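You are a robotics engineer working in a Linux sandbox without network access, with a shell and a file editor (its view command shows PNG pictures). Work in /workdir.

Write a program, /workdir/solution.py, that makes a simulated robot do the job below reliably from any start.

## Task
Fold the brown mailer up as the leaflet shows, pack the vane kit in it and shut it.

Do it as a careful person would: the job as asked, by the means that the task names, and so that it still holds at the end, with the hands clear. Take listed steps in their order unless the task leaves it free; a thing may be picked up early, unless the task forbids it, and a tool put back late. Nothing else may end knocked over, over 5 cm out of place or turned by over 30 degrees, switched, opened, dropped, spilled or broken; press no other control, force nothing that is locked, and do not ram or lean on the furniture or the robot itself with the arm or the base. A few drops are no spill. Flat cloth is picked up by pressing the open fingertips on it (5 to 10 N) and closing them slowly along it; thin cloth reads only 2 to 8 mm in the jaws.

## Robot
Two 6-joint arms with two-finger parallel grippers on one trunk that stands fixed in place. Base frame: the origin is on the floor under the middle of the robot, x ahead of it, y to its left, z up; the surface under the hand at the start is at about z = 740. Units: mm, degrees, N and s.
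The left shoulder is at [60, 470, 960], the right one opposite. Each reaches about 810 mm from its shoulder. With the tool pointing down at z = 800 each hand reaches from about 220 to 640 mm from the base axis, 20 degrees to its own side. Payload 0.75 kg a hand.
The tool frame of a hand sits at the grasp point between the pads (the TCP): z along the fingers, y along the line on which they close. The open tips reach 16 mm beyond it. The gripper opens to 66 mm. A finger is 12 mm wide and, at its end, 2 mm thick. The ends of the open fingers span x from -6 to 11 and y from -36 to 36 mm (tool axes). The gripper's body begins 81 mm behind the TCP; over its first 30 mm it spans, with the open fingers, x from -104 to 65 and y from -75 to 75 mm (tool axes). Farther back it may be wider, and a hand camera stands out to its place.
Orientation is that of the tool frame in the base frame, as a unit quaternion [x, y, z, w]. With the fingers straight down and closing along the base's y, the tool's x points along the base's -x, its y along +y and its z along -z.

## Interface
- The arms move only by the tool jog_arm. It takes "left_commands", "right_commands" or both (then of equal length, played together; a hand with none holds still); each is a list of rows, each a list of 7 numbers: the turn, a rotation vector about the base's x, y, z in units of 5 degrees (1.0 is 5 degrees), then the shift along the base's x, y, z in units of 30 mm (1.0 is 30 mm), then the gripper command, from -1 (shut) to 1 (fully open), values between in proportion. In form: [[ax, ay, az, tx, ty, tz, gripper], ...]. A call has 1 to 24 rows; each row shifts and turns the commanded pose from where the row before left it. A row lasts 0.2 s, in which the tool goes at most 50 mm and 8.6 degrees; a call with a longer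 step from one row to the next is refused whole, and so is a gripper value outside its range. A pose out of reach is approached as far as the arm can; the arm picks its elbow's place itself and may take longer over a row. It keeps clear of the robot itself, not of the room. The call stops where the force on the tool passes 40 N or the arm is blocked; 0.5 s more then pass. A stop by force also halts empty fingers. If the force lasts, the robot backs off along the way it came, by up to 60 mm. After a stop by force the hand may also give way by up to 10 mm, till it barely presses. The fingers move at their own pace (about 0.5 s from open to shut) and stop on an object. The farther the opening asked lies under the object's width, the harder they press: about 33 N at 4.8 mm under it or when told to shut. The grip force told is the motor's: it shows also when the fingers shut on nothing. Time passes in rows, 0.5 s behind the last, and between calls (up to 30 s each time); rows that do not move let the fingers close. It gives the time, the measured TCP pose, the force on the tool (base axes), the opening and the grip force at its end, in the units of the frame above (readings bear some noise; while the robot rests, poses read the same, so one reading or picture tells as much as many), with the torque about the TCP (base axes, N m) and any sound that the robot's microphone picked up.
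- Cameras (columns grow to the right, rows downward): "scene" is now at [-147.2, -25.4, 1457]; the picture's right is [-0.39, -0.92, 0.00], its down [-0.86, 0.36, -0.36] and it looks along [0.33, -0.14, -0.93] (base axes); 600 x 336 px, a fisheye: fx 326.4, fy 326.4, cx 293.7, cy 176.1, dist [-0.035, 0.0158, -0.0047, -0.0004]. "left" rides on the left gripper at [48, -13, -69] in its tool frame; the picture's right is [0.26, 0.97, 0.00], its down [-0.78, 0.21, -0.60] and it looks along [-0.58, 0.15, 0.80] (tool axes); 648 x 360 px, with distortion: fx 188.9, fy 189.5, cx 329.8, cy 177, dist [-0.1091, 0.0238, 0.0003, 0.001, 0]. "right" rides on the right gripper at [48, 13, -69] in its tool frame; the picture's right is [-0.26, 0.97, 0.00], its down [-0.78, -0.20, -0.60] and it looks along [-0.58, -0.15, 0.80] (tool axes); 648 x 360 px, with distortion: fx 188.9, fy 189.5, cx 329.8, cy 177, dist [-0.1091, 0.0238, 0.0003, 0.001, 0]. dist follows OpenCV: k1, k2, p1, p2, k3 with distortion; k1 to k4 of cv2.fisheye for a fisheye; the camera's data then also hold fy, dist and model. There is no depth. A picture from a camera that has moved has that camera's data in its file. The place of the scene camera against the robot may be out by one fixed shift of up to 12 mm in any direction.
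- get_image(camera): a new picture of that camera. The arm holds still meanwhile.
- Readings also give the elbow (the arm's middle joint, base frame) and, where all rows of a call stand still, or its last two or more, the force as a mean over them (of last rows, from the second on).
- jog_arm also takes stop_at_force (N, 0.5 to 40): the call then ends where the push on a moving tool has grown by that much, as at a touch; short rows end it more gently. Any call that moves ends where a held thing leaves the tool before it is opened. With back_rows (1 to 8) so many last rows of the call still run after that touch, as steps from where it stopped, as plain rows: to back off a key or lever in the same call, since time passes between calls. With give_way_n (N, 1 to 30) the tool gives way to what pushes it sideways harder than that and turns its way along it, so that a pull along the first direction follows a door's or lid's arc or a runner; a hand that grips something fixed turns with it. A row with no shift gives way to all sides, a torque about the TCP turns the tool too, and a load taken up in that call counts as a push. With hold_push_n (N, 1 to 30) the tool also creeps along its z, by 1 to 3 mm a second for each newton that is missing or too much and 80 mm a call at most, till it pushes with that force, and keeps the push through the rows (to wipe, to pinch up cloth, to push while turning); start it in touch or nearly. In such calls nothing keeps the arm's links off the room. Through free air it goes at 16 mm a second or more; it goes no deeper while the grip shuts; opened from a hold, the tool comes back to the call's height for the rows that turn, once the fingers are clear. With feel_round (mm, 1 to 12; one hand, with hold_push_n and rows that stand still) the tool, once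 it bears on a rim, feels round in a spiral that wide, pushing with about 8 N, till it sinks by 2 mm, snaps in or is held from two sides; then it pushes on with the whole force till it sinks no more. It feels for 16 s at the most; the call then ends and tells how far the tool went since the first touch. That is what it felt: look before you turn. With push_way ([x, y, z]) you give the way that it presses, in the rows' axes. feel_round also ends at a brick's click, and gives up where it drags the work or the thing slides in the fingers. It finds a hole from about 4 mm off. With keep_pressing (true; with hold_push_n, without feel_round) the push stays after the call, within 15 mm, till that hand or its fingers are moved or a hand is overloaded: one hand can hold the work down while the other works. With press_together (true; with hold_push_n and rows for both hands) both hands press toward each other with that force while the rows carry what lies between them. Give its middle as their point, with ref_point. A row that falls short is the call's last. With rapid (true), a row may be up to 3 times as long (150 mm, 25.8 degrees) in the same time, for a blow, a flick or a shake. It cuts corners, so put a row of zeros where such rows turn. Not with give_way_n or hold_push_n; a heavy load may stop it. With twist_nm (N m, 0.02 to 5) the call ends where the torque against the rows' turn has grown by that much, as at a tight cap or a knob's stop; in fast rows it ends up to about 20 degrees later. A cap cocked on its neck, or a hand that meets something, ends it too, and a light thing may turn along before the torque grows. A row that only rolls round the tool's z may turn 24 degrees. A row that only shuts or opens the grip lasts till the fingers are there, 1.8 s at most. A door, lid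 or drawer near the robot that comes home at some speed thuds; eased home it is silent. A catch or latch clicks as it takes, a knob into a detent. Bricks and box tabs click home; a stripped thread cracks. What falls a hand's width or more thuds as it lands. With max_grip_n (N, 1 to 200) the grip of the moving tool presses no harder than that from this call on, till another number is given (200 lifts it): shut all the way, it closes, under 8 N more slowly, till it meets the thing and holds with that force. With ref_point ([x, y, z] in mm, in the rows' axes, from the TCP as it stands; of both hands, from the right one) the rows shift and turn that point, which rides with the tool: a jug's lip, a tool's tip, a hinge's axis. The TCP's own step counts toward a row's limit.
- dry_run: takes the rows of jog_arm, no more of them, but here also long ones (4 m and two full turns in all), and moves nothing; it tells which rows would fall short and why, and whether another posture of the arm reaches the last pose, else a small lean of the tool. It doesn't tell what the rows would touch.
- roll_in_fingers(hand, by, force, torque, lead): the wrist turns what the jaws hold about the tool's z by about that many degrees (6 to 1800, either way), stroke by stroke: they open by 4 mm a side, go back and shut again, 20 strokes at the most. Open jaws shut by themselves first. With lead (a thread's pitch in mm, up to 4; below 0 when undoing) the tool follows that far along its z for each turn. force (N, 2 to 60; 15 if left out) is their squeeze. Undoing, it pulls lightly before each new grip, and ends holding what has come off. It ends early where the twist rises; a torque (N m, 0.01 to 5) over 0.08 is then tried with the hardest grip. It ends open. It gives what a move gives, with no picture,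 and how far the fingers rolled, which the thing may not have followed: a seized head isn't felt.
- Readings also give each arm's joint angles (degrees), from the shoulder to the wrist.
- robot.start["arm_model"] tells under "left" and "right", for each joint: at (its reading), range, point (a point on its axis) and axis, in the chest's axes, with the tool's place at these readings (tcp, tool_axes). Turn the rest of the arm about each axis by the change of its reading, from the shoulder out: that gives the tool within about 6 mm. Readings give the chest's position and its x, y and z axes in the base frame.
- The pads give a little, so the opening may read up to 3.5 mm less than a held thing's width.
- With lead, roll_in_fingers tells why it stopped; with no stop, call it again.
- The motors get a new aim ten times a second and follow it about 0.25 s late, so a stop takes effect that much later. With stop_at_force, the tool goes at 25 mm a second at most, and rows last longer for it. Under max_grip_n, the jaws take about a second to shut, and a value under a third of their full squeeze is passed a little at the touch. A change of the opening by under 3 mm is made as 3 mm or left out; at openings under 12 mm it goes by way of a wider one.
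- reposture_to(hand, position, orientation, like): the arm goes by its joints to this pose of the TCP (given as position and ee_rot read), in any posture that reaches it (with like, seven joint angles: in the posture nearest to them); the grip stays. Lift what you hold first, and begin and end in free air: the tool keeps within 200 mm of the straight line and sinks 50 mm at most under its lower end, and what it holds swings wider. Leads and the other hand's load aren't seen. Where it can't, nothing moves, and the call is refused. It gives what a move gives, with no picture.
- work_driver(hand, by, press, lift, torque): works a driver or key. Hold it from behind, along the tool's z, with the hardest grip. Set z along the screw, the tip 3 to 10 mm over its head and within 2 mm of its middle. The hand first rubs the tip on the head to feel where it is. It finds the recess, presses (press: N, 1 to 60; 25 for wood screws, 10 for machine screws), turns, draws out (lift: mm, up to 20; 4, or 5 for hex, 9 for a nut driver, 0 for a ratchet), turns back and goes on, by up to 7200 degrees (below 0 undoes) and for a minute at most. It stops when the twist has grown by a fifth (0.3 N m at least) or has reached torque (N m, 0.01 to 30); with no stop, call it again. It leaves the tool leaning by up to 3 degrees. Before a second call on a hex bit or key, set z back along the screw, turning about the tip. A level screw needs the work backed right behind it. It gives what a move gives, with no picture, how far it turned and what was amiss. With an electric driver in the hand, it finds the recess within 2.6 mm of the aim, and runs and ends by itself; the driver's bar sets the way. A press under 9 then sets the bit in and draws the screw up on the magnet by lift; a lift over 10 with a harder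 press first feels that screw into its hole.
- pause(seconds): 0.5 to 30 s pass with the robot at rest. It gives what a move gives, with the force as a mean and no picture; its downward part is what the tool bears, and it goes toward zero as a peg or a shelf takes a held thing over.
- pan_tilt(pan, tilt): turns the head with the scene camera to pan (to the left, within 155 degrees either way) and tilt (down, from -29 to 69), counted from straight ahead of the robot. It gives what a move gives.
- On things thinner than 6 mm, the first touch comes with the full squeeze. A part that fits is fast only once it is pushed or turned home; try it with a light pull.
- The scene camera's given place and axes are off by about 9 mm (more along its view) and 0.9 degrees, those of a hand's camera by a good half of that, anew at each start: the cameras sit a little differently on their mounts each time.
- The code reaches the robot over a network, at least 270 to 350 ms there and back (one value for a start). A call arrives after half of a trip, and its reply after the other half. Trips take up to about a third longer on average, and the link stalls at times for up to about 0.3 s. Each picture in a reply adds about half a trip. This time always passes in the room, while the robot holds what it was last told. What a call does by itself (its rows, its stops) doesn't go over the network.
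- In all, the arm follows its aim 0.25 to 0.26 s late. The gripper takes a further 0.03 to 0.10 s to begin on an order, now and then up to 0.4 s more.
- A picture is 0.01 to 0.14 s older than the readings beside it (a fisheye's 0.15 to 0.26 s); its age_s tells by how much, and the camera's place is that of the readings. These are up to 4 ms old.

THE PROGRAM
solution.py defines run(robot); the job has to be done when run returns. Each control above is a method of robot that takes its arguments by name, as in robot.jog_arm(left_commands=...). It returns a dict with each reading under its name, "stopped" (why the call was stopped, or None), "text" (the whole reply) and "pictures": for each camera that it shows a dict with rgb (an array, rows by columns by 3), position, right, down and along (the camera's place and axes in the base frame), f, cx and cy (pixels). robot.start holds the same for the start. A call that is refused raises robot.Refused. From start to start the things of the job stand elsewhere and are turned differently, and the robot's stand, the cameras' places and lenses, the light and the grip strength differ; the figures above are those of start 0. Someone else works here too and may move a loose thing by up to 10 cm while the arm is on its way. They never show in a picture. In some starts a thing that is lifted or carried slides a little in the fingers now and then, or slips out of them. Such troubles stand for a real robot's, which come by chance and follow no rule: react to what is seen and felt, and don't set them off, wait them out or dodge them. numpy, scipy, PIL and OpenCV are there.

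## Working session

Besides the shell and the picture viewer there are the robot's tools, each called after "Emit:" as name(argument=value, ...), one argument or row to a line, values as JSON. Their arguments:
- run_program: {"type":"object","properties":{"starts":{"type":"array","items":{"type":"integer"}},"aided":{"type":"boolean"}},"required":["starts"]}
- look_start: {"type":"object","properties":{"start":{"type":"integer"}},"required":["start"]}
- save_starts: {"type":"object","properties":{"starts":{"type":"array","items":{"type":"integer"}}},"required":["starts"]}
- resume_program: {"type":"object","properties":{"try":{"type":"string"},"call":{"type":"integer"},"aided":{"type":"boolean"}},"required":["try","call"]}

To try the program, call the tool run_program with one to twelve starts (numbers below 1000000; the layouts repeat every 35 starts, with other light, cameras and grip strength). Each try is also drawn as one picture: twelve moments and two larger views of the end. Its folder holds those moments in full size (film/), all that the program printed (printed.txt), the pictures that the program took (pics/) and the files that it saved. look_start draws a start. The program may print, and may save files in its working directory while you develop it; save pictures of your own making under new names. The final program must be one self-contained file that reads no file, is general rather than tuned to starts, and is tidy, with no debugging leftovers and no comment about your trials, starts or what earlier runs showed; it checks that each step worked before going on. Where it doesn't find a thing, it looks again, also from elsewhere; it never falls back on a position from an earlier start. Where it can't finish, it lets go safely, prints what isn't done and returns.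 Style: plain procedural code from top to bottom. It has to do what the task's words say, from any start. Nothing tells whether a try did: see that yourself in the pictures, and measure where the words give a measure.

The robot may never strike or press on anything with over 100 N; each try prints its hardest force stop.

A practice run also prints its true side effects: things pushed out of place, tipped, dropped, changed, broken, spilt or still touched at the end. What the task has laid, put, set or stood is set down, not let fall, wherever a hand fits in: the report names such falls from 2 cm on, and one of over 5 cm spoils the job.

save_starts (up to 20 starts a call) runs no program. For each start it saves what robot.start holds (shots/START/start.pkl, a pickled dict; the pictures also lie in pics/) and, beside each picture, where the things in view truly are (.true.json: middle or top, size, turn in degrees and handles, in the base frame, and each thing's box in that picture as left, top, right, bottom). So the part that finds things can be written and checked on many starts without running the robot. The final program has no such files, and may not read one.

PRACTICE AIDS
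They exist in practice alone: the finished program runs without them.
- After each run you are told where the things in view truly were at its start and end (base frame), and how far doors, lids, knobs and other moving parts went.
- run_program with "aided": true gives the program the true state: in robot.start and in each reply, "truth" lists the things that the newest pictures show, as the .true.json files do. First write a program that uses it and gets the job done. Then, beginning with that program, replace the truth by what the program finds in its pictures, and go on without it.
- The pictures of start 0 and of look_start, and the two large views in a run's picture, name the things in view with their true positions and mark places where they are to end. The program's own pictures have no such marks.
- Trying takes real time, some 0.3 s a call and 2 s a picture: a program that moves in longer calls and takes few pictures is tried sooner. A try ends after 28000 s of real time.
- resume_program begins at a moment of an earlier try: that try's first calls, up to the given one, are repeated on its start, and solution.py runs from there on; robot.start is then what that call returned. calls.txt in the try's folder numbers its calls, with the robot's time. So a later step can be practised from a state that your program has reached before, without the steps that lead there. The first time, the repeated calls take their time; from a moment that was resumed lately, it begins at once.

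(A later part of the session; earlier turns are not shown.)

View /workdir/runs/068_start9/film.png

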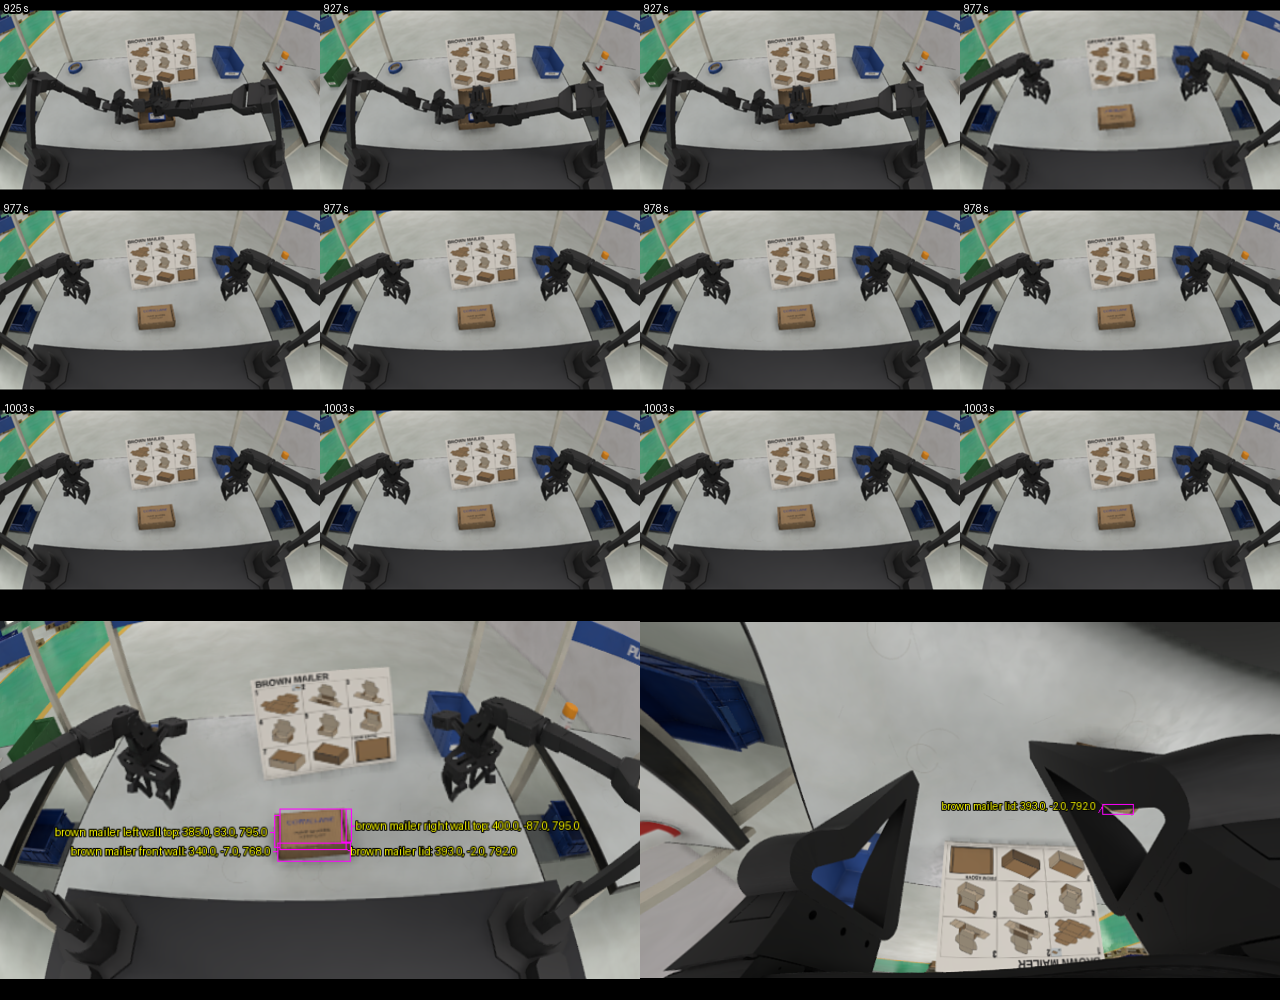

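```bash
cd /workdir && for r in 051 055 059 060 061 064; do echo "== $r"; cut -c1-150 runs/${r}_start9/printed.txt | head -48; done
```

```text
== 051
0.9135802469135802 [ 351.6   -3.3 -144.2] 0.001928138601374909
0.956140350877193 [ 352.6   -3.9 -144. ] -0.0004853642233247824
[139] level -2.1 [740.  742.7]  M352,-3,-143,0 tip[ 55.3 -77.3   1.3] lag[ 0.3  0.2 -0.2] F[-0.7, -3.2, 26.1]
[140] shut 60.5 9.3  M351,-1,-144,0 tip[ 55.2 -77.7   1.2] lag[ 0.2 -0.2 -0.3] F[0.6, 0.8, 26.6]
[141] up 54.2 0.1 front=0 back=0 M351,-1,-144,0 tip[ 54.9 -73.   10.1] lag[-0.1  3.3 -0.8] F[3.4, 4.9, 16.1]
[142] shut 0.0 54.2 front=0 back=0 M351,-1,-144,0 tip[-59.7 -90.8   9.5] lag[ 0.3  0.7 -0.7] F[-1.8, 1.3, 1.8]
[145] off 0.0 front=0 back=0 M351,-4,-143,0 tip[-60.4 -90.    9.4] lag[-0.4  1.5 -0.8] F[-1.9, 0.8, 1.3]
0.9300411522633745 [ 350.9   -0.2 -143.8] 2.3454984117192894
0.9567099567099567 [ 350.8   -1.3 -143.8] 1.4421549208400641
[156] level -2.4 [740.8 743.5]  M350,-2,-143,0 tip[ 56.1 -77.1   2.3] lag[1.1 0.3 0.9] F[-1.0, -7.4, 23.6]
[157] shut 59.5 8.1  M348,-1,-145,0 tip[ 55.9 -79.2   1.8] lag[ 0.9 -1.7  0.5] F[-1.9, -3.6, 23.6]
[158] up 58.4 9.2 front=20 back=-0 M348,-1,-145,0 tip[ 55.7 -77.4  11.8] lag[ 0.7 -1.   0.8] F[2.3, 6.6, 14.1]
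[159] shut 13.3 54.2 front=21 back=0 M350,-3,-145,0 tip[-59.7 -88.8  15.4] lag[0.3 2.7 5.2] F[-6.2, 4.8, 10.1]
[162] off 12.6 front=22 back=-0 M351,-5,-145,0 tip[-59.6 -87.4  16.3] lag[0.4 4.1 6.1] F[-4.3, 2.6, 10.2]
[163] shut 2.8 front=57 back=0 M352,-5,-144,0 tip[-59.1 -71.5  38.2] lag[ 0.9 -0.2  1.5] F[-3.3, 1.1, 1.4]
0.9527272727272728
[167] carried [ 325.7  -10.7 -114.3] front=58 back=1 M331,-14,-114,1 tip[-58.3 -67.7  40.4] lag[1.3 4.  3.7] F[2.6, -1.7, -1.8]
[170] held front=58 back=1 M331,-14,-114,1 tip[53.3 69.6  7.4] lag[-1.7 -0.4  2.7] F[-4.1, -5.5, 16.2]
[172] up front=46 back=72 M367,-28,-114,72 tip[-61.6  51.7 139.7] lag[-1.6 -3.3 -1.8] F[-4.3, 4.5, 5.6]
[178] down front=59 back=36 M330,-14,-114,0 tip[-60.1 -68.   39.2] lag[-0.1  3.2  2.6] F[-1.3, 1.8, 8.0]
0.9005524861878453
[180] carried [378.9  -3.1 -90.7] 38.33432126063889 front=59 back=36 M379,-4,-91,1 tip[-60.  -72.9  40.4] lag[2.1 0.1 3.7] F[-1.2, 2.9, 2.3]
[181] upright 2.4 front=88 back=36 M380,-5,-90,0 tip[-58.8 -52.6  44.7] lag[ 1.2 -0.1  3.4] F[-3.2, 1.1, 13.7]
[182] 2.4 front=121 back=36 M381,-5,-90,0 tip[-59.2 -28.7  38.6] lag[ 0.8  2.1 -0.3] F[0.7, -2.5, 16.3]
[183] 3.1 16.9 front=128 back=36 M380,-4,-90,0 tip[-59.3 -24.1  35.2] lag[ 0.7  1.  -0.1] F[0.3, -2.2, 17.5]
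[184] 4.9 17.8 front=136 back=36 M380,-4,-90,0 tip[-59.3 -20.3  30. ] lag[ 0.7 -0.5 -0.9] F[-1.3, -2.3, 20.3]
[185] 6.3 17.1 front=141 back=36 M380,-4,-90,0 tip[-59.3 -17.9  27.3] lag[ 0.7 -2.8  1.5] F[-2.4, 0.6, 23.3]
[186] insist [  0.6  -1.  -17.1] 6.6 front=142 back=36 M380,-4,-90,0 tip[-59.4 -17.4  26.7] lag[ 0.6 -2.2  1. ] F[-3.0, 0.8, 24.7]
[186] insist [  0.6  -1.  -17.1] 6.6 front=142 back=36 M380,-4,-90,0 tip[-59.4 -17.4  26.7] lag[ 0.6 -2.2  1. ] F[-3.0, 0.8, 24.7]
[187] held front=144 back=36 M380,-4,-90,0 tip[-59.7 -16.3  25.2] lag[ 0.3 -1.1 -0.5] F[-1.3, 1.0, 22.4]
[188] back front=86 back=35 M379,-6,-90,1 tip[-58.9 -53.   44.6] lag[ 1.1  1.4 -0.1] F[2.9, -2.4, -2.3]
[189] open front=86 back=35 M379,-6,-90,0 tip[-59.7 -39.4  45.3] lag[ 0.3 -0.6 -0.1] F[-2.7, 2.5, 1.3]
[197] [381.3  -4.3 -91.6] 86 35 0 front=86 back=35 lid=0 M380,-5,-91,0
0.9205020920502092
[203] round back=35 right back ear=0 right wing=0 lid=0 M380,-5,-91,0 tip[89.  86.1 22.2] lag[-1.  -0.1 -0.7] F[-3.5, -2.7, 1.8]
[204] shut 3.1 back=44 right back ear=-4 right wing=1 lid=1 M387,-1,-92,0 tip[86.6 86.4 28.2] lag[-3.4  0.2  5.2] F[-3.9, -2.0, 7.5]
[206] upright 2.1 back=89 right back ear=-1 right wing=1 lid=1 M382,-5,-93,0 tip[91.5 54.6 39.6] lag[ 1.5  2.1 -1.7] F[6.1, 3.4, 8.5]
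[207] 2.1 back=121 right back ear=-2 right wing=1 lid=1 M382,-5,-92,0 tip[91.5 33.  33.7] lag[ 1.5 -0.4 -0.8] F[-2.3, -1.6, 18.0]
[208] 3.1 17.8 back=128 right back ear=1 right wing=-1 lid=1 M382,-5,-92,0 tip[91.3 29.  30.4] lag[ 1.3  0.9 -0.7] F[2.6, 1.2, 18.1]
[209] 3.8 17.9 back=132 right back ear=0 right wing=-4 lid=-1 M382,-5,-92,0 tip[91.2 27.1 28.8] lag[1.2 4.1 1.9] F[4.5, 2.3, 17.2]
[210] 5.2 18.1 back=136 right back ear=-0 right wing=-6 lid=-2 M382,-5,-92,0 tip[91.3 25.2 26.6] lag[1.3 6.7 4.3] F[6.7, 3.1, 20.9]
[211] insist [  4.7   5.6 -20.8] 5.2 back=136 right back ear=-0 right wing=-6 lid=-2 M382,-5,-92,0 tip[91.3 25.3 26.6] lag[1.3 6.8 4.3] F[4.2, -1.2, 2
[212] insist [  6.9   8.1 -19.3] 5.2 back=136 right back ear=-0 right wing=-6 lid=-2 M382,-5,-92,0 tip[91.3 25.2 26.6] lag[1.3 6.7 4.3] F[2.1, -2.7, 2
[213] held back=136 right back ear=-0 right wing=-6 lid=-2 M382,-5,-92,0 tip[91.1 25.4 26.4] lag[1.1 6.9 4.1] F[-2.9, -7.8, 28.0]
[214] back back=86 right back ear=-0 right wing=-1 lid=-1 M383,-4,-92,1 tip[90.9 54.8 40.1] lag[0.9 0.6 0.5] F[-3.5, -1.3, 1.0]
[215] open back=79 right back ear=-1 right wing=0 lid=-1 M379,-3,-95,0 tip[93.1 35.3 28.8] lag[  3.1  -3.2 -11.5] F[3.7, 1.7, -3.2]
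[223] [380.2  -2.6 -95.4] 85 80 -1 front=85 back=79 lid=-1 M379,-3,-95,0
== 055
0.9121338912133892 [ 351.8   -3.3 -144.1] 0.0017412991959300152
0.9519650655021834 [ 352.6   -4.  -144. ] -0.001075036078617031
[139] level -1.6 [740.  742.8]  M352,-3,-143,0 tip[ 55.2 -77.1   1.3] lag[ 0.2  0.4 -0.5] F[-0.8, -0.5, 24.9]
[140] shut 61.2 8.5  M352,-3,-143,0 tip[ 55.  -75.4   1.2] lag[-0.   2.1 -0.6] F[-2.0, -5.0, 26.2]
[141] up 54.2 0.0 front=0 back=-0 M352,-3,-143,0 tip[ 54.7 -76.3  10.3] lag[-0.3  5.7 -0.9] F[1.3, 5.5, 18.4]
[142] shut 0.0 54.2 front=0 back=-0 M352,-3,-143,0 tip[-60.4 -91.8  10.3] lag[-0.4 -0.3  0.1] F[-2.7, 1.0, 2.4]
[145] off 0.0 front=0 back=0 M353,-6,-143,0 tip[-60.6 -90.7  10.3] lag[-0.6  0.8  0.1] F[-2.1, 1.0, 1.3]
0.9256198347107438 [ 353.3   -4.6 -143.4] 2.194333996707144
0.956140350877193 [ 353.    -5.5 -143.4] 1.4019670246039178
[156] level -2.0 [740.5 743.5]  M353,-6,-143,0 tip[ 55.2 -76.9   1.8] lag[0.2 0.6 0.3] F[-1.1, -3.9, 23.5]
[157] shut 59.5 9.9  M352,-5,-143,0 tip[ 55.2 -76.4   1.8] lag[0.2 1.1 0.3] F[-0.5, 1.0, 29.2]
[158] up 58.4 9.3 front=21 back=-0 M352,-6,-143,0 tip[ 54.9 -76.3  11.9] lag[-0.1  2.   1. ] F[0.5, 8.1, 15.9]
[159] shut 14.3 54.2 front=21 back=0 M354,-9,-144,0 tip[-59.8 -88.9  14.7] lag[0.2 2.7 4.5] F[-4.6, 4.9, 7.9]
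[162] off 13.6 front=22 back=0 M355,-10,-143,0 tip[-59.7 -87.3  15.2] lag[0.3 4.2 5. ] F[-3.5, 3.0, 9.4]
[163] shut 2.8 front=58 back=0 M355,-11,-143,0 tip[-59.4 -71.5  37.5] lag[ 0.6 -0.2  0.8] F[-3.3, 1.7, 2.5]
0.951048951048951
[167] carried [ 324.5  -10.8 -113.8] front=58 back=1 M329,-15,-113,1 tip[-58.5 -68.2  40.1] lag[2.2 2.2 3.4] F[2.0, -2.8, -2.8]
[170] held front=58 back=1 M328,-14,-113,1 tip[53.3 69.7  7.1] lag[-1.7 -0.3  2.4] F[-7.5, -9.1, 21.5]
[172] up front=43 back=75 M366,-28,-114,75 tip[-63.4  54.4 140.1] lag[-3.4 -0.6 -1.4] F[-3.4, 5.2, 6.7]
[178] down front=60 back=38 M325,-15,-114,0 tip[-59.9 -71.1  38.3] lag[0.1 0.2 1.7] F[0.2, 0.5, 5.2]
0.9005524861878453
[180] carried [379.   -3.7 -90.7] 37.57625007428386 front=58 back=38 M378,-6,-91,1 tip[-61.1 -73.2  40.5] lag[ 1.6 -0.1  3.9] F[-1.3, 1.9, 2.6]
[181] upright 2.4 front=88 back=38 M378,-4,-90,0 tip[-61.6 -54.6  43.4] lag[-1.6 -2.1 -2. ] F[-2.5, 1.1, 10.0]
[182] 2.4 front=122 back=38 M378,-4,-90,0 tip[-61.5 -28.7  37.1] lag[-1.5  2.8 -0.6] F[0.7, 1.7, 16.4]
[183] 3.8 13.7 front=131 back=38 M378,-4,-90,0 tip[-61.5 -24.5  31. ] lag[-1.5  1.1 -3. ] F[-0.4, 0.6, 17.6]
[184] 5.6 14.6 front=138 back=38 M378,-4,-90,0 tip[-61.5 -21.2  27.1] lag[-1.5 -1.  -2.3] F[-1.3, 1.3, 20.8]
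[185] 7.3 14.7 front=143 back=38 M378,-4,-90,0 tip[-61.6 -19.   24.4] lag[-1.6 -3.4  0.2] F[-6.2, 4.8, 26.7]
[185] insist [  0.    0.  -17.5] 7.3 front=143 back=38 M378,-4,-90,0 tip[-61.6 -19.   24.4] lag[-1.6 -3.4  0.2] F[-6.2, 4.8, 26.7]
[185] insist [  0.    0.  -17.5] 7.3 front=143 back=38 M378,-4,-90,0 tip[-61.6 -19.   24.4] lag[-1.6 -3.4  0.2] F[-6.2, 4.8, 26.7]
[186] held front=147 back=38 M378,-4,-90,0 tip[-61.4 -16.8  22.2] lag[-1.4 -1.2 -1.9] F[0.1, 0.4, 23.3]
[187] back front=91 back=37 M377,-6,-90,1 tip[-60.5 -51.2  41.8] lag[-0.5 -0.2 -1.5] F[3.3, -2.6, -2.8]
[188] open front=87 back=37 M377,-6,-90,0 tip[-60.2 -52.6  42.1] lag[-0.2 -0.1 -1.3] F[2.7, -1.3, -3.6]
[196] [377.6  -4.7 -90.7] 87 37 0 front=87 back=37 lid=0 M377,-6,-90,0
0.9098360655737705
[200] round back=37 right back ear=0 right wing=0 lid=0 M377,-6,-90,0 tip[75.7 89.9 27.1] lag[-0.3 -0.1 -0.8] F[-5.9, -1.9, 1.5]
[201] shut 3.8 back=41 right back ear=0 right wing=2 lid=4 M382,-2,-91,0 tip[72.6 91.1 30.4] lag[-3.4  1.1  2.5] F[-0.3, -1.3, 9.4]
[203] upright 1.8 back=88 right back ear=0 right wing=1 lid=1 M377,-6,-90,0 tip[76.2 55.1 45.4] lag[0.2 2.6 0.1] F[4.1, 1.3, 11.1]
[204] 2.1 back=124 right back ear=0 right wing=1 lid=0 M377,-5,-89,0 tip[75.9 29.2 37.5] lag[-0.1 -1.2 -2. ] F[0.8, 1.7, 14.2]
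[205] 4.2 15.7 back=133 right back ear=-0 right wing=-3 lid=-2 M377,-5,-89,0 tip[76.2 23.7 32.7] lag[ 0.2 -0.4 -2.7] F[1.2, 2.1, 16.0]
[206] 5.6 15.0 back=137 right back ear=-3 right wing=-5 lid=-5 M377,-5,-89,0 tip[76.4 21.1 30.1] lag[ 0.4  2.7 -0.3] F[4.8, 3.3, 17.1]
[207] 6.3 14.7 back=140 right back ear=-8 right wing=-7 lid=-6 M377,-5,-89,0 tip[76.5 19.2 28.3] lag[0.5 5.9 3.7] F[5.9, 1.8, 21.8]
[208] insist [  0.    0.  -19.2] 7.0 back=143 right back ear=-13 right wing=-9 lid=-8 M377,-6,-89,0 tip[76.8 17.6 26.8] lag[0.8 4.3 2.2] F[5.5, 3.6, 2
[209] insist [  0.    0.  -20.2] 7.3 back=144 right back ear=-16 right wing=-10 lid=-9 M376,-6,-89,0 tip[76.7 16.8 26.1] lag[0.7 3.5 1.5] F[6.0, 5.7, 
[210] held back=145 right back ear=-22 right wing=-10 lid=-9 M376,-6,-89,0 tip[76.9 16.3 25.5] lag[0.9 3.  0.9] F[3.3, 0.4, 28.8]
[211] back back=91 right back ear=-7 right wing=-1 lid=-1 M379,-5,-91,2 tip[76.5 50.4 46.5] lag[ 0.5 -0.6  1.1] F[-3.4, -1.5, 1.7]
[212] open back=85 right back ear=-7 right wing=-1 lid=-1 M379,-5,-91,0 tip[76.4 51.2 45.3] lag[ 0.4 -1.3 -0.1] F[-4.4, -1.0, 1.6]
[220] [379.9  -4.7 -91.9] 87 86 -1 front=87 back=85 lid=-1 M378,-5,-91,0
0.9303482587064676 [379.3  -4.5 -91.9] 86.19704452179923
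== 059
[284] [386.3  -5.4 -91.5]  lbe=97 M384,-6,-91,0
0.9152542372881356 [385.9  -6.5 -91.7] 86.21661357988032
[289] hold 1.8 front=90 M384,-4,-90,0 tip[ 35.3 -52.3  30. ] lag[-0.7  0.2  0.7] F[-1.4, 0.0, 9.7]
0.9510204081632653 [384.1  -4.2 -90.8]
[294] heeled lo=0 lt=-0 li=0 lfe=96 lbe=97 front=90 back=84 M383,-6,-90,9 tip[-235.7    2.    14.5] lag[-0.7  2.   1.5] F[-2.8, 0.5, 1.7]
[295] under lo=0 lt=-0 li=0 lfe=96 lbe=97 front=90 back=84 M383,-7,-90,9 tip[-186.2    2.7   13.8] lag[-2.2  2.7  0.8] F[-1.5, 2.0, 2.0]
[297] level lo=31 lt=9 li=8 lfe=96 lbe=97 front=91 back=84 M383,-6,-91,0 tip[-168.4    8.4   52.2] lag[-3.2  2.4 -3.9] F[3.3, -0.5, -3.1]
[299] 46.5 lo=91 lt=90 li=23 lfe=99 lbe=97 front=90 back=84 M384,-6,-91,0 tip[-70.4  14.7  38.6] lag[1.5 2.  3.1] F[-0.8, 2.8, 4.8]
[300]  21.7 1.4 [] lo=90 lt=91 li=68 lfe=94 lbe=92 M385,-6,-92,0 tip[-79.4  15.8  27.5] lag[0.6 3.2 3.5] F[-0.2, 3.5, 3.5]
[301] pinch 8.8 25.2 [] lo=90 lt=69 li=111 lfe=90 lbe=90 M385,-6,-92,0 tip[-85.1  15.   26.4] lag[0.2 2.4 1.4] F[-0.3, 1.3, 4.8]
[302] 14 8.8 14.2 [] lo=90 lt=70 li=110 lfe=90 lbe=90 M385,-6,-92,0 tip[-85.4  15.1  26.5] lag[-0.2  2.4  1.5] F[0.7, -0.7, 0.3]
[303] down 8.8 15.1 [] lo=90 lt=71 li=109 lfe=90 lbe=90 M385,-6,-92,0 tip[-85.5  15.   26.8] lag[-0.3  2.4  1.8] F[5.8, -2.3, 12.8]
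[304] 10 8.8 10.8 [] lo=90 lt=73 li=107 lfe=90 lbe=90 M385,-6,-92,0 tip[-85.7  14.9  26.4] lag[-0.5  2.2  1.4] F[3.3, 1.8, 0.7]
[305] down 8.8 10.7 [] lo=90 lt=75 li=105 lfe=90 lbe=90 M385,-6,-91,0 tip[-85.9  14.6  26.2] lag[-0.6  1.9  1.2] F[5.4, -3.3, 10.4]
[306] 7 9.1 6.8 [] lo=90 lt=76 li=104 lfe=90 lbe=90 M385,-5,-91,0 tip[-86.5  13.5  25.4] lag[-1.3  0.8  0.4] F[4.0, -0.9, 0.5]
[307] down 9.4 8.3 [] lo=90 lt=78 li=103 lfe=90 lbe=90 M385,-5,-91,0 tip[-86.5  12.8  24.5] lag[-1.2  0.1 -0.5] F[4.6, -0.5, 9.2]
[309] open lo=90 lt=78 li=101 lfe=90 lbe=89 front=90 back=85 M385,-5,-91,0 tip[-84.9   9.   21.1] lag[ 0.4 -3.6 -3.9] F[-0.1, 1.7, -1.1]
[310] off lo=90 lt=78 li=101 lfe=90 lbe=89 front=90 back=85 M385,-5,-91,0 tip[-85.7   8.6  75.3] lag[-0.5 -4.1 -9.7] F[0.7, 0.1, -2.7]
[318] [387.4  -4.  -91.8]  front=90 back=84 lo=90 lt=78 li=101 ro=1 rt=-0 ri=0 M385,-5,-91,0
0.900497512437811 [386.9  -2.7 -91.5] 89.01952983009983
[325] hold 1.8 front=90 M382,-4,-91,0 tip[-37.5 -54.4  27.9] lag[-1.5 -1.9 -1.5] F[1.7, -3.2, 2.0]
0.9435215946843853 [385.4  -3.4 -92.1]
[330] heeled ro=1 rt=-0 ri=0 rfe=91 rbe=92 front=90 back=84 M384,-2,-91,10 tip[235.3   2.2  13. ] lag[ 0.3  2.2 -0. ] F[-2.7, -0.8, 2.6]
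[331] under ro=1 rt=-0 ri=0 rfe=91 rbe=92 front=90 back=84 M383,-2,-91,10 tip[184.3   0.9  12.9] lag[ 0.3  0.9 -0.1] F[-2.2, -2.2, 2.3]
[333] level ro=30 rt=10 ri=9 rfe=91 rbe=92 front=91 back=84 M383,-1,-91,0 tip[167.4   7.3  52.3] lag[ 2.2  1.3 -3.7] F[2.9, 0.3, -3.5]
[335] 45.5 ro=90 rt=93 ri=19 rfe=91 rbe=91 front=91 back=84 M384,-2,-90,0 tip[70.8 13.6 38.1] lag[-1.1  1.   2.6] F[0.5, -3.9, 4.3]
[336]  25.2 1.3 [] ro=90 rt=98 ri=57 rfe=91 rbe=90 M384,-2,-90,0 tip[78.3 14.  26.2] lag[-1.7  1.3  2.2] F[-0.5, -2.3, 3.3]
[337] pinch 12.2 23.3 [] ro=90 rt=70 ri=102 rfe=90 rbe=90 M384,-2,-90,0 tip[82.8 13.1 26. ] lag[-2.4  0.4  1. ] F[-0.6, 0.4, 1.5]
[338] 14 8.4 18.7 [] ro=90 rt=70 ri=110 rfe=90 rbe=90 M384,-2,-90,0 tip[84.8 13.7 26. ] lag[-0.5  1.   1. ] F[1.5, 3.5, 0.1]
[339] down 8.4 18.4 [] ro=90 rt=71 ri=109 rfe=90 rbe=90 M385,-2,-90,0 tip[84.8 13.7 25.8] lag[-0.5  1.   0.8] F[0.8, 0.9, 15.3]
[340] 10 8.4 19.1 [] ro=90 rt=72 ri=108 rfe=90 rbe=90 M384,-2,-90,0 tip[85.2 13.3 25.8] lag[-0.1  0.6  0.8] F[0.8, -1.4, -0.1]
[341] down 8.4 18.7 [] ro=90 rt=72 ri=108 rfe=90 rbe=90 M384,-2,-90,0 tip[85.6 13.2 25.8] lag[0.4 0.5 0.8] F[1.3, 2.5, 14.4]
[342] 7 8.4 18.6 [] ro=90 rt=72 ri=108 rfe=90 rbe=90 M385,-2,-90,0 tip[85.7 13.3 25.9] lag[0.5 0.6 0.9] F[-0.2, 0.1, -0.7]
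[343] down 8.4 19.4 [] ro=90 rt=72 ri=108 rfe=90 rbe=90 M385,-3,-90,0 tip[85.8 13.3 25.8] lag[0.6 0.6 0.8] F[3.4, 2.1, 10.0]
[345] open ro=90 rt=78 ri=102 rfe=90 rbe=89 front=91 back=86 M385,-3,-90,0 tip[86.9 11.5 22.1] lag[ 1.6 -1.2 -2.9] F[1.7, 0.4, -1.2]
[346] off ro=90 rt=78 ri=102 rfe=90 rbe=89 front=91 back=86 M385,-3,-90,0 tip[87.6 10.4 77.6] lag[ 2.4 -2.2 -7.4] F[0.4, 0.1, -3.4]
[354] [386.6  -2.1 -91. ]  front=91 back=86 lo=90 lt=78 li=101 ro=90 rt=78 ri=102 M384,-3,-90,0
== 060
[358] [386.2  -2.3 -90.9]  lo=90 lt=78 li=101 ro=90 rt=78 ri=102 M384,-3,-90,0
[361] SOUND heard: click, click
[362] pressed lt=86 li=95 M384,-3,-90,0 tip[-84.6  -4.5  57.2] lag[-1.1 -0.5  0.2] F[0.5, -1.3, 23.6]
[363] pressed lt=86 li=94 M384,-3,-90,0 tip[-84.7  -4.5  57.1] lag[-1.2 -0.5  0.1] F[0.0, -0.3, 25.4]
[365] off lt=85 li=94 M382,-1,-90,0 tip[-89.  -18.3  83.2] lag[ -2.7  -3.3 -12.2] F[2.6, -3.9, -2.2]
[370] SOUND heard: click, click
[371] pressed rt=87 ri=94 M382,-1,-90,0 tip[83.4 -4.9 55.5] lag[-0.1 -0.9 -1.5] F[1.0, 3.3, 24.3]
[372] pressed rt=87 ri=93 M382,-1,-90,0 tip[83.8 -4.8 55.5] lag[ 0.3 -0.8 -1.5] F[1.6, 2.1, 26.6]
[374] off rt=86 ri=93 M382,-2,-90,0 tip[ 85.9 -15.1  92.6] lag[-0.4 -0.1 -2.7] F[3.2, 4.8, -1.9]
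[380] [384.   -1.  -90.9]  front=91 back=89 lo=90 lt=85 li=94 ro=90 rt=86 ri=93 M382,-2,-90,0
0.9609375 [384.6  -0.8 -90.9]
[384] steady  M382,-2,-90,0 tip[-84.9   0.3  57.2] lag[ 0.6  0.3 -0.3] F[-4.4, 4.3, 9.2]
[ 474.8 -335.3   23.7] {'name': 'vane kit', 'centre': [476.0, -335.0, 753.0], 'size': [86.0, 48.0, 26.0], 'yaw': -155.0, 'tilt': 0, 'foot_top_z': [740
[390] kit 47.6  M383,-2,-90,0 tip[333.7  94.7   8.6] lag[ 0.5 -0.5 -1.4] F[-1.4, -0.4, 5.0]
[392] over 47.6 lid=-0 back=90 M389,-5,-87,1 tip[  8.7 -25.5  96.5] lag[ 0.7 -0.5 -3.5] F[-3.0, -5.0, -2.4]
[394] above lid=-6 back=89 M389,-4,-87,1 tip[ 8.   2.1 70.4] lag[ 0.  -0.9 -1.6] F[-5.1, -5.0, -0.8]
[395] down {'name': 'vane kit', 'centre': [389.0, -10.0, 762.0], 'size': [86.0, 48.0, 26.0], 'yaw': -89.0, 'tilt': 5, 'foot_top_z': [746.0, 778.0]} li
[397] out {'name': 'vane kit', 'centre': [389.0, -10.0, 756.0], 'size': [86.0, 48.0, 26.0], 'yaw': -90.0, 'tilt': 0, 'foot_top_z': [743.0, 769.0]} lid
[403] [388.7  -0.4 -87.3]  front=89 back=89 lid=-2 lo=90 lt=85 li=94 ro=90 rt=86 ri=94 M388,-1,-87,0
== 061
[407] [389.4  -0.3 -87.2]  front=89 back=89 lid=-2 tuck=0 lw=-1 rw=-1 M388,-1,-87,0
0.9285714285714286 [392.3   1.1 -87.3] 89.32668447667302 -1.56268209813258
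[412] lid held 1.8 back=90 lid=1 tuck=0 M388,-1,-87,0 tip[ 11.5  52.3 140.8] lag[-0.5 -0.2 -2.2] F[-2.3, 2.8, 6.2]
0.8269230769230769 [390.3   0.8 -87.5] -1.6309062588968462 -1.2179675960684848
[416] 39.9 lid=-0 rw=91 M387,-1,-87,0 tip[ 84.1  47.1 100.8] lag[  4.    1.6 -11.2] F[5.7, -0.4, -3.1]
[417] 3.5 lid=1 rw=172 M388,3,-87,1 tip[ 65.   55.5 110.4] lag[ 6.5  4.1 -1.6] F[-5.3, -10.7, 2.1]
[419] done lid=-0 rw=92 M388,3,-87,0 tip[132.1  44.6 132.2] lag[-1.  -0.9 -8. ] F[3.5, 1.6, -2.5]
0.9351351351351351 [388.5   2.4 -88.2] 89.68090054390824 -1.3813231723807935
[428] lid held 1.8 back=90 lid=1 tuck=0 M388,3,-87,0 tip[-13.5  53.  142.3] lag[-1.5  0.5 -0.7] F[-0.9, -0.6, 7.4]
0.7686567164179104 [386.7   3.4 -87.8] -1.2504725454568046 -0.9619179263513693
[432] 39.9 lid=1 lw=86 M388,3,-87,0 tip[-82.8  48.7 109.1] lag[-2.7  3.2 -2.9] F[4.8, 0.6, -3.3]
[433] 3.5 lid=1 lw=172 M389,-1,-87,1 tip[-62.2  55.6 113. ] lag[-3.7  4.2  1. ] F[-7.8, 11.8, 3.4]
[435] done lid=0 lw=92 M389,-1,-87,0 tip[-132.1   47.1  141.1] lag[1.  1.6 0.9] F[3.7, -1.6, -2.8]
[441] [389.9  -0.5 -87.2]  front=90 back=90 lid=0 tuck=0 lw=92 rw=92 M389,-1,-87,0
0.943089430894309 [388.8  -0.8 -87.8]
[446] steady  M389,-1,-87,0 tip[-82.7   0.3  56.9] lag[ 2.8  0.3 -0.6] F[-1.9, -0.2, 21.5]
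0.9590443686006825 [390.2  -0.2 -87.5] 89.63376698011456 0.3031166385422878
[450]  front=90 back=91 lid=46 tuck=2 lw=92 rw=92 M389,-1,-87,0 tip[ 10.2 -41.1 143.6] lag[ 1.9  1.  -3.6] F[6.0, 4.2, 0.8]
[451]  front=90 back=91 lid=86 tuck=2 lw=92 rw=92 M389,-1,-87,0 tip[ -0.6 -79.7  59.3] lag[-1.6  1.6  1.9] F[-2.3, -5.6, 1.6]
[452]  front=91 back=90 lid=88 tuck=16 lw=92 rw=92 M389,-1,-87,0 tip[ -0.5 -78.3  50. ] lag[-0.5 -6.3  1.6] F[-1.8, 1.8, 3.8]
[453]  front=91 back=91 lid=87 tuck=5 lw=92 rw=92 M389,-1,-87,0 tip[ -1.9 -63.7  60.2] lag[-1.9 -4.4 -4.1] F[0.2, 3.1, -1.6]
[454]  front=91 back=91 lid=81 tuck=4 lw=92 rw=92 M389,-1,-87,0 tip[ -2.2 -53.1  73.3] lag[-2.2 -1.6 -2.7] F[-0.4, 2.0, -2.0]
[455]  front=91 back=91 lid=78 tuck=4 lw=92 rw=92 M389,-1,-87,0 tip[ -1.2 -46.5  78.1] lag[-1.2 -2.4 -4.1] F[-0.2, -0.1, -1.6]
[456]  front=91 back=91 lid=81 tuck=4 lw=92 rw=92 M389,-1,-87,0 tip[ -0.4 -47.7  71.6] lag[-0.4 -0.5  0.3] F[0.4, 1.3, 1.9]
[457]  front=91 back=91 lid=86 tuck=4 lw=92 rw=92 M389,-1,-87,0 tip[  0.3 -51.9  61.1] lag[ 0.3 -0.3  1.2] F[1.8, 1.1, 2.7]
[458] free front=91 back=91 lid=61 tuck=3 lw=92 rw=92 M389,-1,-87,0 tip[ 12.5 -26.2 100. ] lag[-2.5 -1.2  0. ] F[-3.6, -5.8, 0.0]
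[460]  front=91 back=91 lid=82 tuck=3 lw=92 rw=92 M389,-1,-87,0 tip[ 14.9 -31.1  65.7] lag[-0.1 -1.1 -0.3] F[0.9, 0.2, 3.6]
[462] pressed front=90 back=91 lid=88 tuck=1 lw=92 rw=92 M389,-1,-87,0 tip[ 15.  -32.1  56.5] lag[-0.  -2.1  1.5] F[-1.7, -4.4, 13.0]
[465] free front=90 back=91 lid=68 tuck=1 lw=92 rw=92 M389,-1,-87,0 tip[ 13.1 -34.1  90.1] lag[-1.9 -0.7 -4.8] F[1.4, -0.6, -2.5]
TROUBLE the mailer is not to be seen
== 064
[445] [388.8  -0.7 -87.2]  front=90 back=90 lid=0 tuck=0 lw=92 rw=92 M389,-1,-87,0
0.96 [389.1  -2.9 -87.4]
[453] steady lt=85 M389,-1,-87,0 tip[-83.   -0.9  61.6] lag[-0.   4.1  0.6] F[-1.4, 2.2, 17.9]
0.8913043478260869 [389.3  -2.8 -87.4] 89.82097716050501 0.08361889298200749
[457] 1.8 back=90 lid=-0 tuck=1 M389,-1,-87,0 tip[-18.8  53.6 174.8] lag[ 0.2  0.6 -0. ] F[-3.5, -5.2, 0.9]
[458] 1.8 [-0.16, 0.27, -0.08] back=89 lid=-2 tuck=23 M389,-1,-87,0 tip[-18.4  51.9 172.8] lag[ 0.6  0.7 -0.5] F[2.5, 3.1, 6.9]
[459] 1.8 [0.01, 0.15, -0.06] back=88 lid=-8 tuck=48 M389,-1,-87,0 tip[-18.2  59.5 167.9] lag[ 0.8  1.1 -1. ] F[0.7, 1.3, 5.2]
[460] 2.1 [-0.23, 0.15, 0.0] back=86 lid=-13 tuck=70 M391,-2,-86,1 tip[-19.8  70.8 161.7] lag[-0.8 -1.4  1.1] F[-2.4, -2.9, 2.1]
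[461] 2.1 [-0.1, 0.24, 0.27] back=85 lid=-23 tuck=95 M392,-2,-85,1 tip[-21.2  88.9 149.8] lag[-2.2 -0.4  2.3] F[-3.3, -2.5, 4.7]
[462] 1.8 [0.04, 0.15, 0.31] back=85 lid=-33 tuck=111 M392,-2,-85,0 tip[-19.  102.5 137.2] lag[ 0.  -0.2  2.2] F[-3.5, -7.8, 5.3]
[463] 1.8 [-0.03, 0.16, 0.36] back=85 lid=-40 tuck=125 M392,-2,-85,0 tip[-18.7 111.8 126.5] lag[ 0.3 -0.3  3.6] F[-2.8, -4.5, 5.7]
[465] 1.8 back=91 lid=-14 tuck=79 M392,-2,-85,0 tip[-18.   59.5 158.4] lag[ 1.   2.5 -3.5] F[4.1, 4.0, 1.6]
[467] free back=91 lid=-17 tuck=75 M392,-2,-85,0 tip[-19.5  16.3 167.5] lag[ -0.5  -2.1 -13.3] F[2.6, 5.1, -1.9]
0.9006622516556292 [390.6  -1.8 -87. ] 89.91362777158704 -17.6204734895774
[471] [-82.5  -0.5  61.6] front=90 lid=-17 tuck=94 M392,-2,-85,0 tip[ 22.2  39.1 163.7] lag[ 2.2  1.3 -2.4] F[4.6, 3.2, 1.1]
[472] [-82.4  -0.5  61.6] front=90 lid=-17 tuck=75 M392,-2,-85,0 tip[  3.   -1.1 141.1] lag[ 3.  -0.7 -9.1] F[4.0, 5.8, -1.0]
[473] [-82.4  -0.5  61.6] front=90 lid=-17 tuck=75 M392,-2,-85,0 tip[-11.7 -23.7 122.9] lag[ 3.3 -0.2 -7.9] F[3.3, 3.8, -0.3]
[474] [-81.3  -1.7  61.7] front=90 lid=-17 tuck=75 M392,-2,-85,0 tip[-26.  -38.4 103.8] lag[ 4.   2.4 -1.5] F[0.6, 0.8, 2.0]
[475] [-80.7  -3.   61.6] front=90 lid=-17 tuck=75 M392,-2,-85,0 tip[-26.3 -40.   83.3] lag[ 3.7  4.8 -0.3] F[1.3, 0.8, 1.5]
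[476] [-80.7  -3.1  61.4] front=90 lid=-17 tuck=75 M392,-2,-85,0 tip[-26.8 -42.8  71.4] lag[3.2 5.2 1.6] F[0.2, 1.6, 1.2]
[477] [-80.6  -3.2  61.5] front=90 lid=-17 tuck=75 M392,-2,-85,0 tip[-27.3 -46.4  60.7] lag[2.7 5.2 0.8] F[-0.1, 0.6, 0.7]
[479] free front=90 lid=-17 tuck=75 M392,-2,-85,0 tip[ 18.8 -24.8 111.4] lag[-1.2  0.2  1.4] F[-3.2, -4.6, 0.3]
[481]  front=90 lid=-17 tuck=75 M392,-2,-85,0 tip[ 21.1 -29.   67.7] lag[1.1 1.  1.7] F[0.5, 0.7, 2.1]
[486] pressed front=88 lid=-19 tuck=75 M392,-2,-85,0 tip[ 30.9 -36.1  31.4] lag[ 10.9  -6.1 -23.6] F[1.4, 1.4, 12.6]
[489] free front=89 lid=-19 tuck=75 M392,-2,-85,0 tip[ 31.4 -34.8  87.6] lag[ 0.4 -1.3 -5.8] F[3.5, 4.4, -2.1]
[495] [394.5  -2.3 -85.6]  front=89 back=90 lid=-19 tuck=75 lw=92 rw=92 M392,-2,-85,0
[500] [394.8  -2.4 -85.6]  front=89 back=90 lid=-19 tuck=75 lw=92 rw=92 M392,-2,-85,0
```

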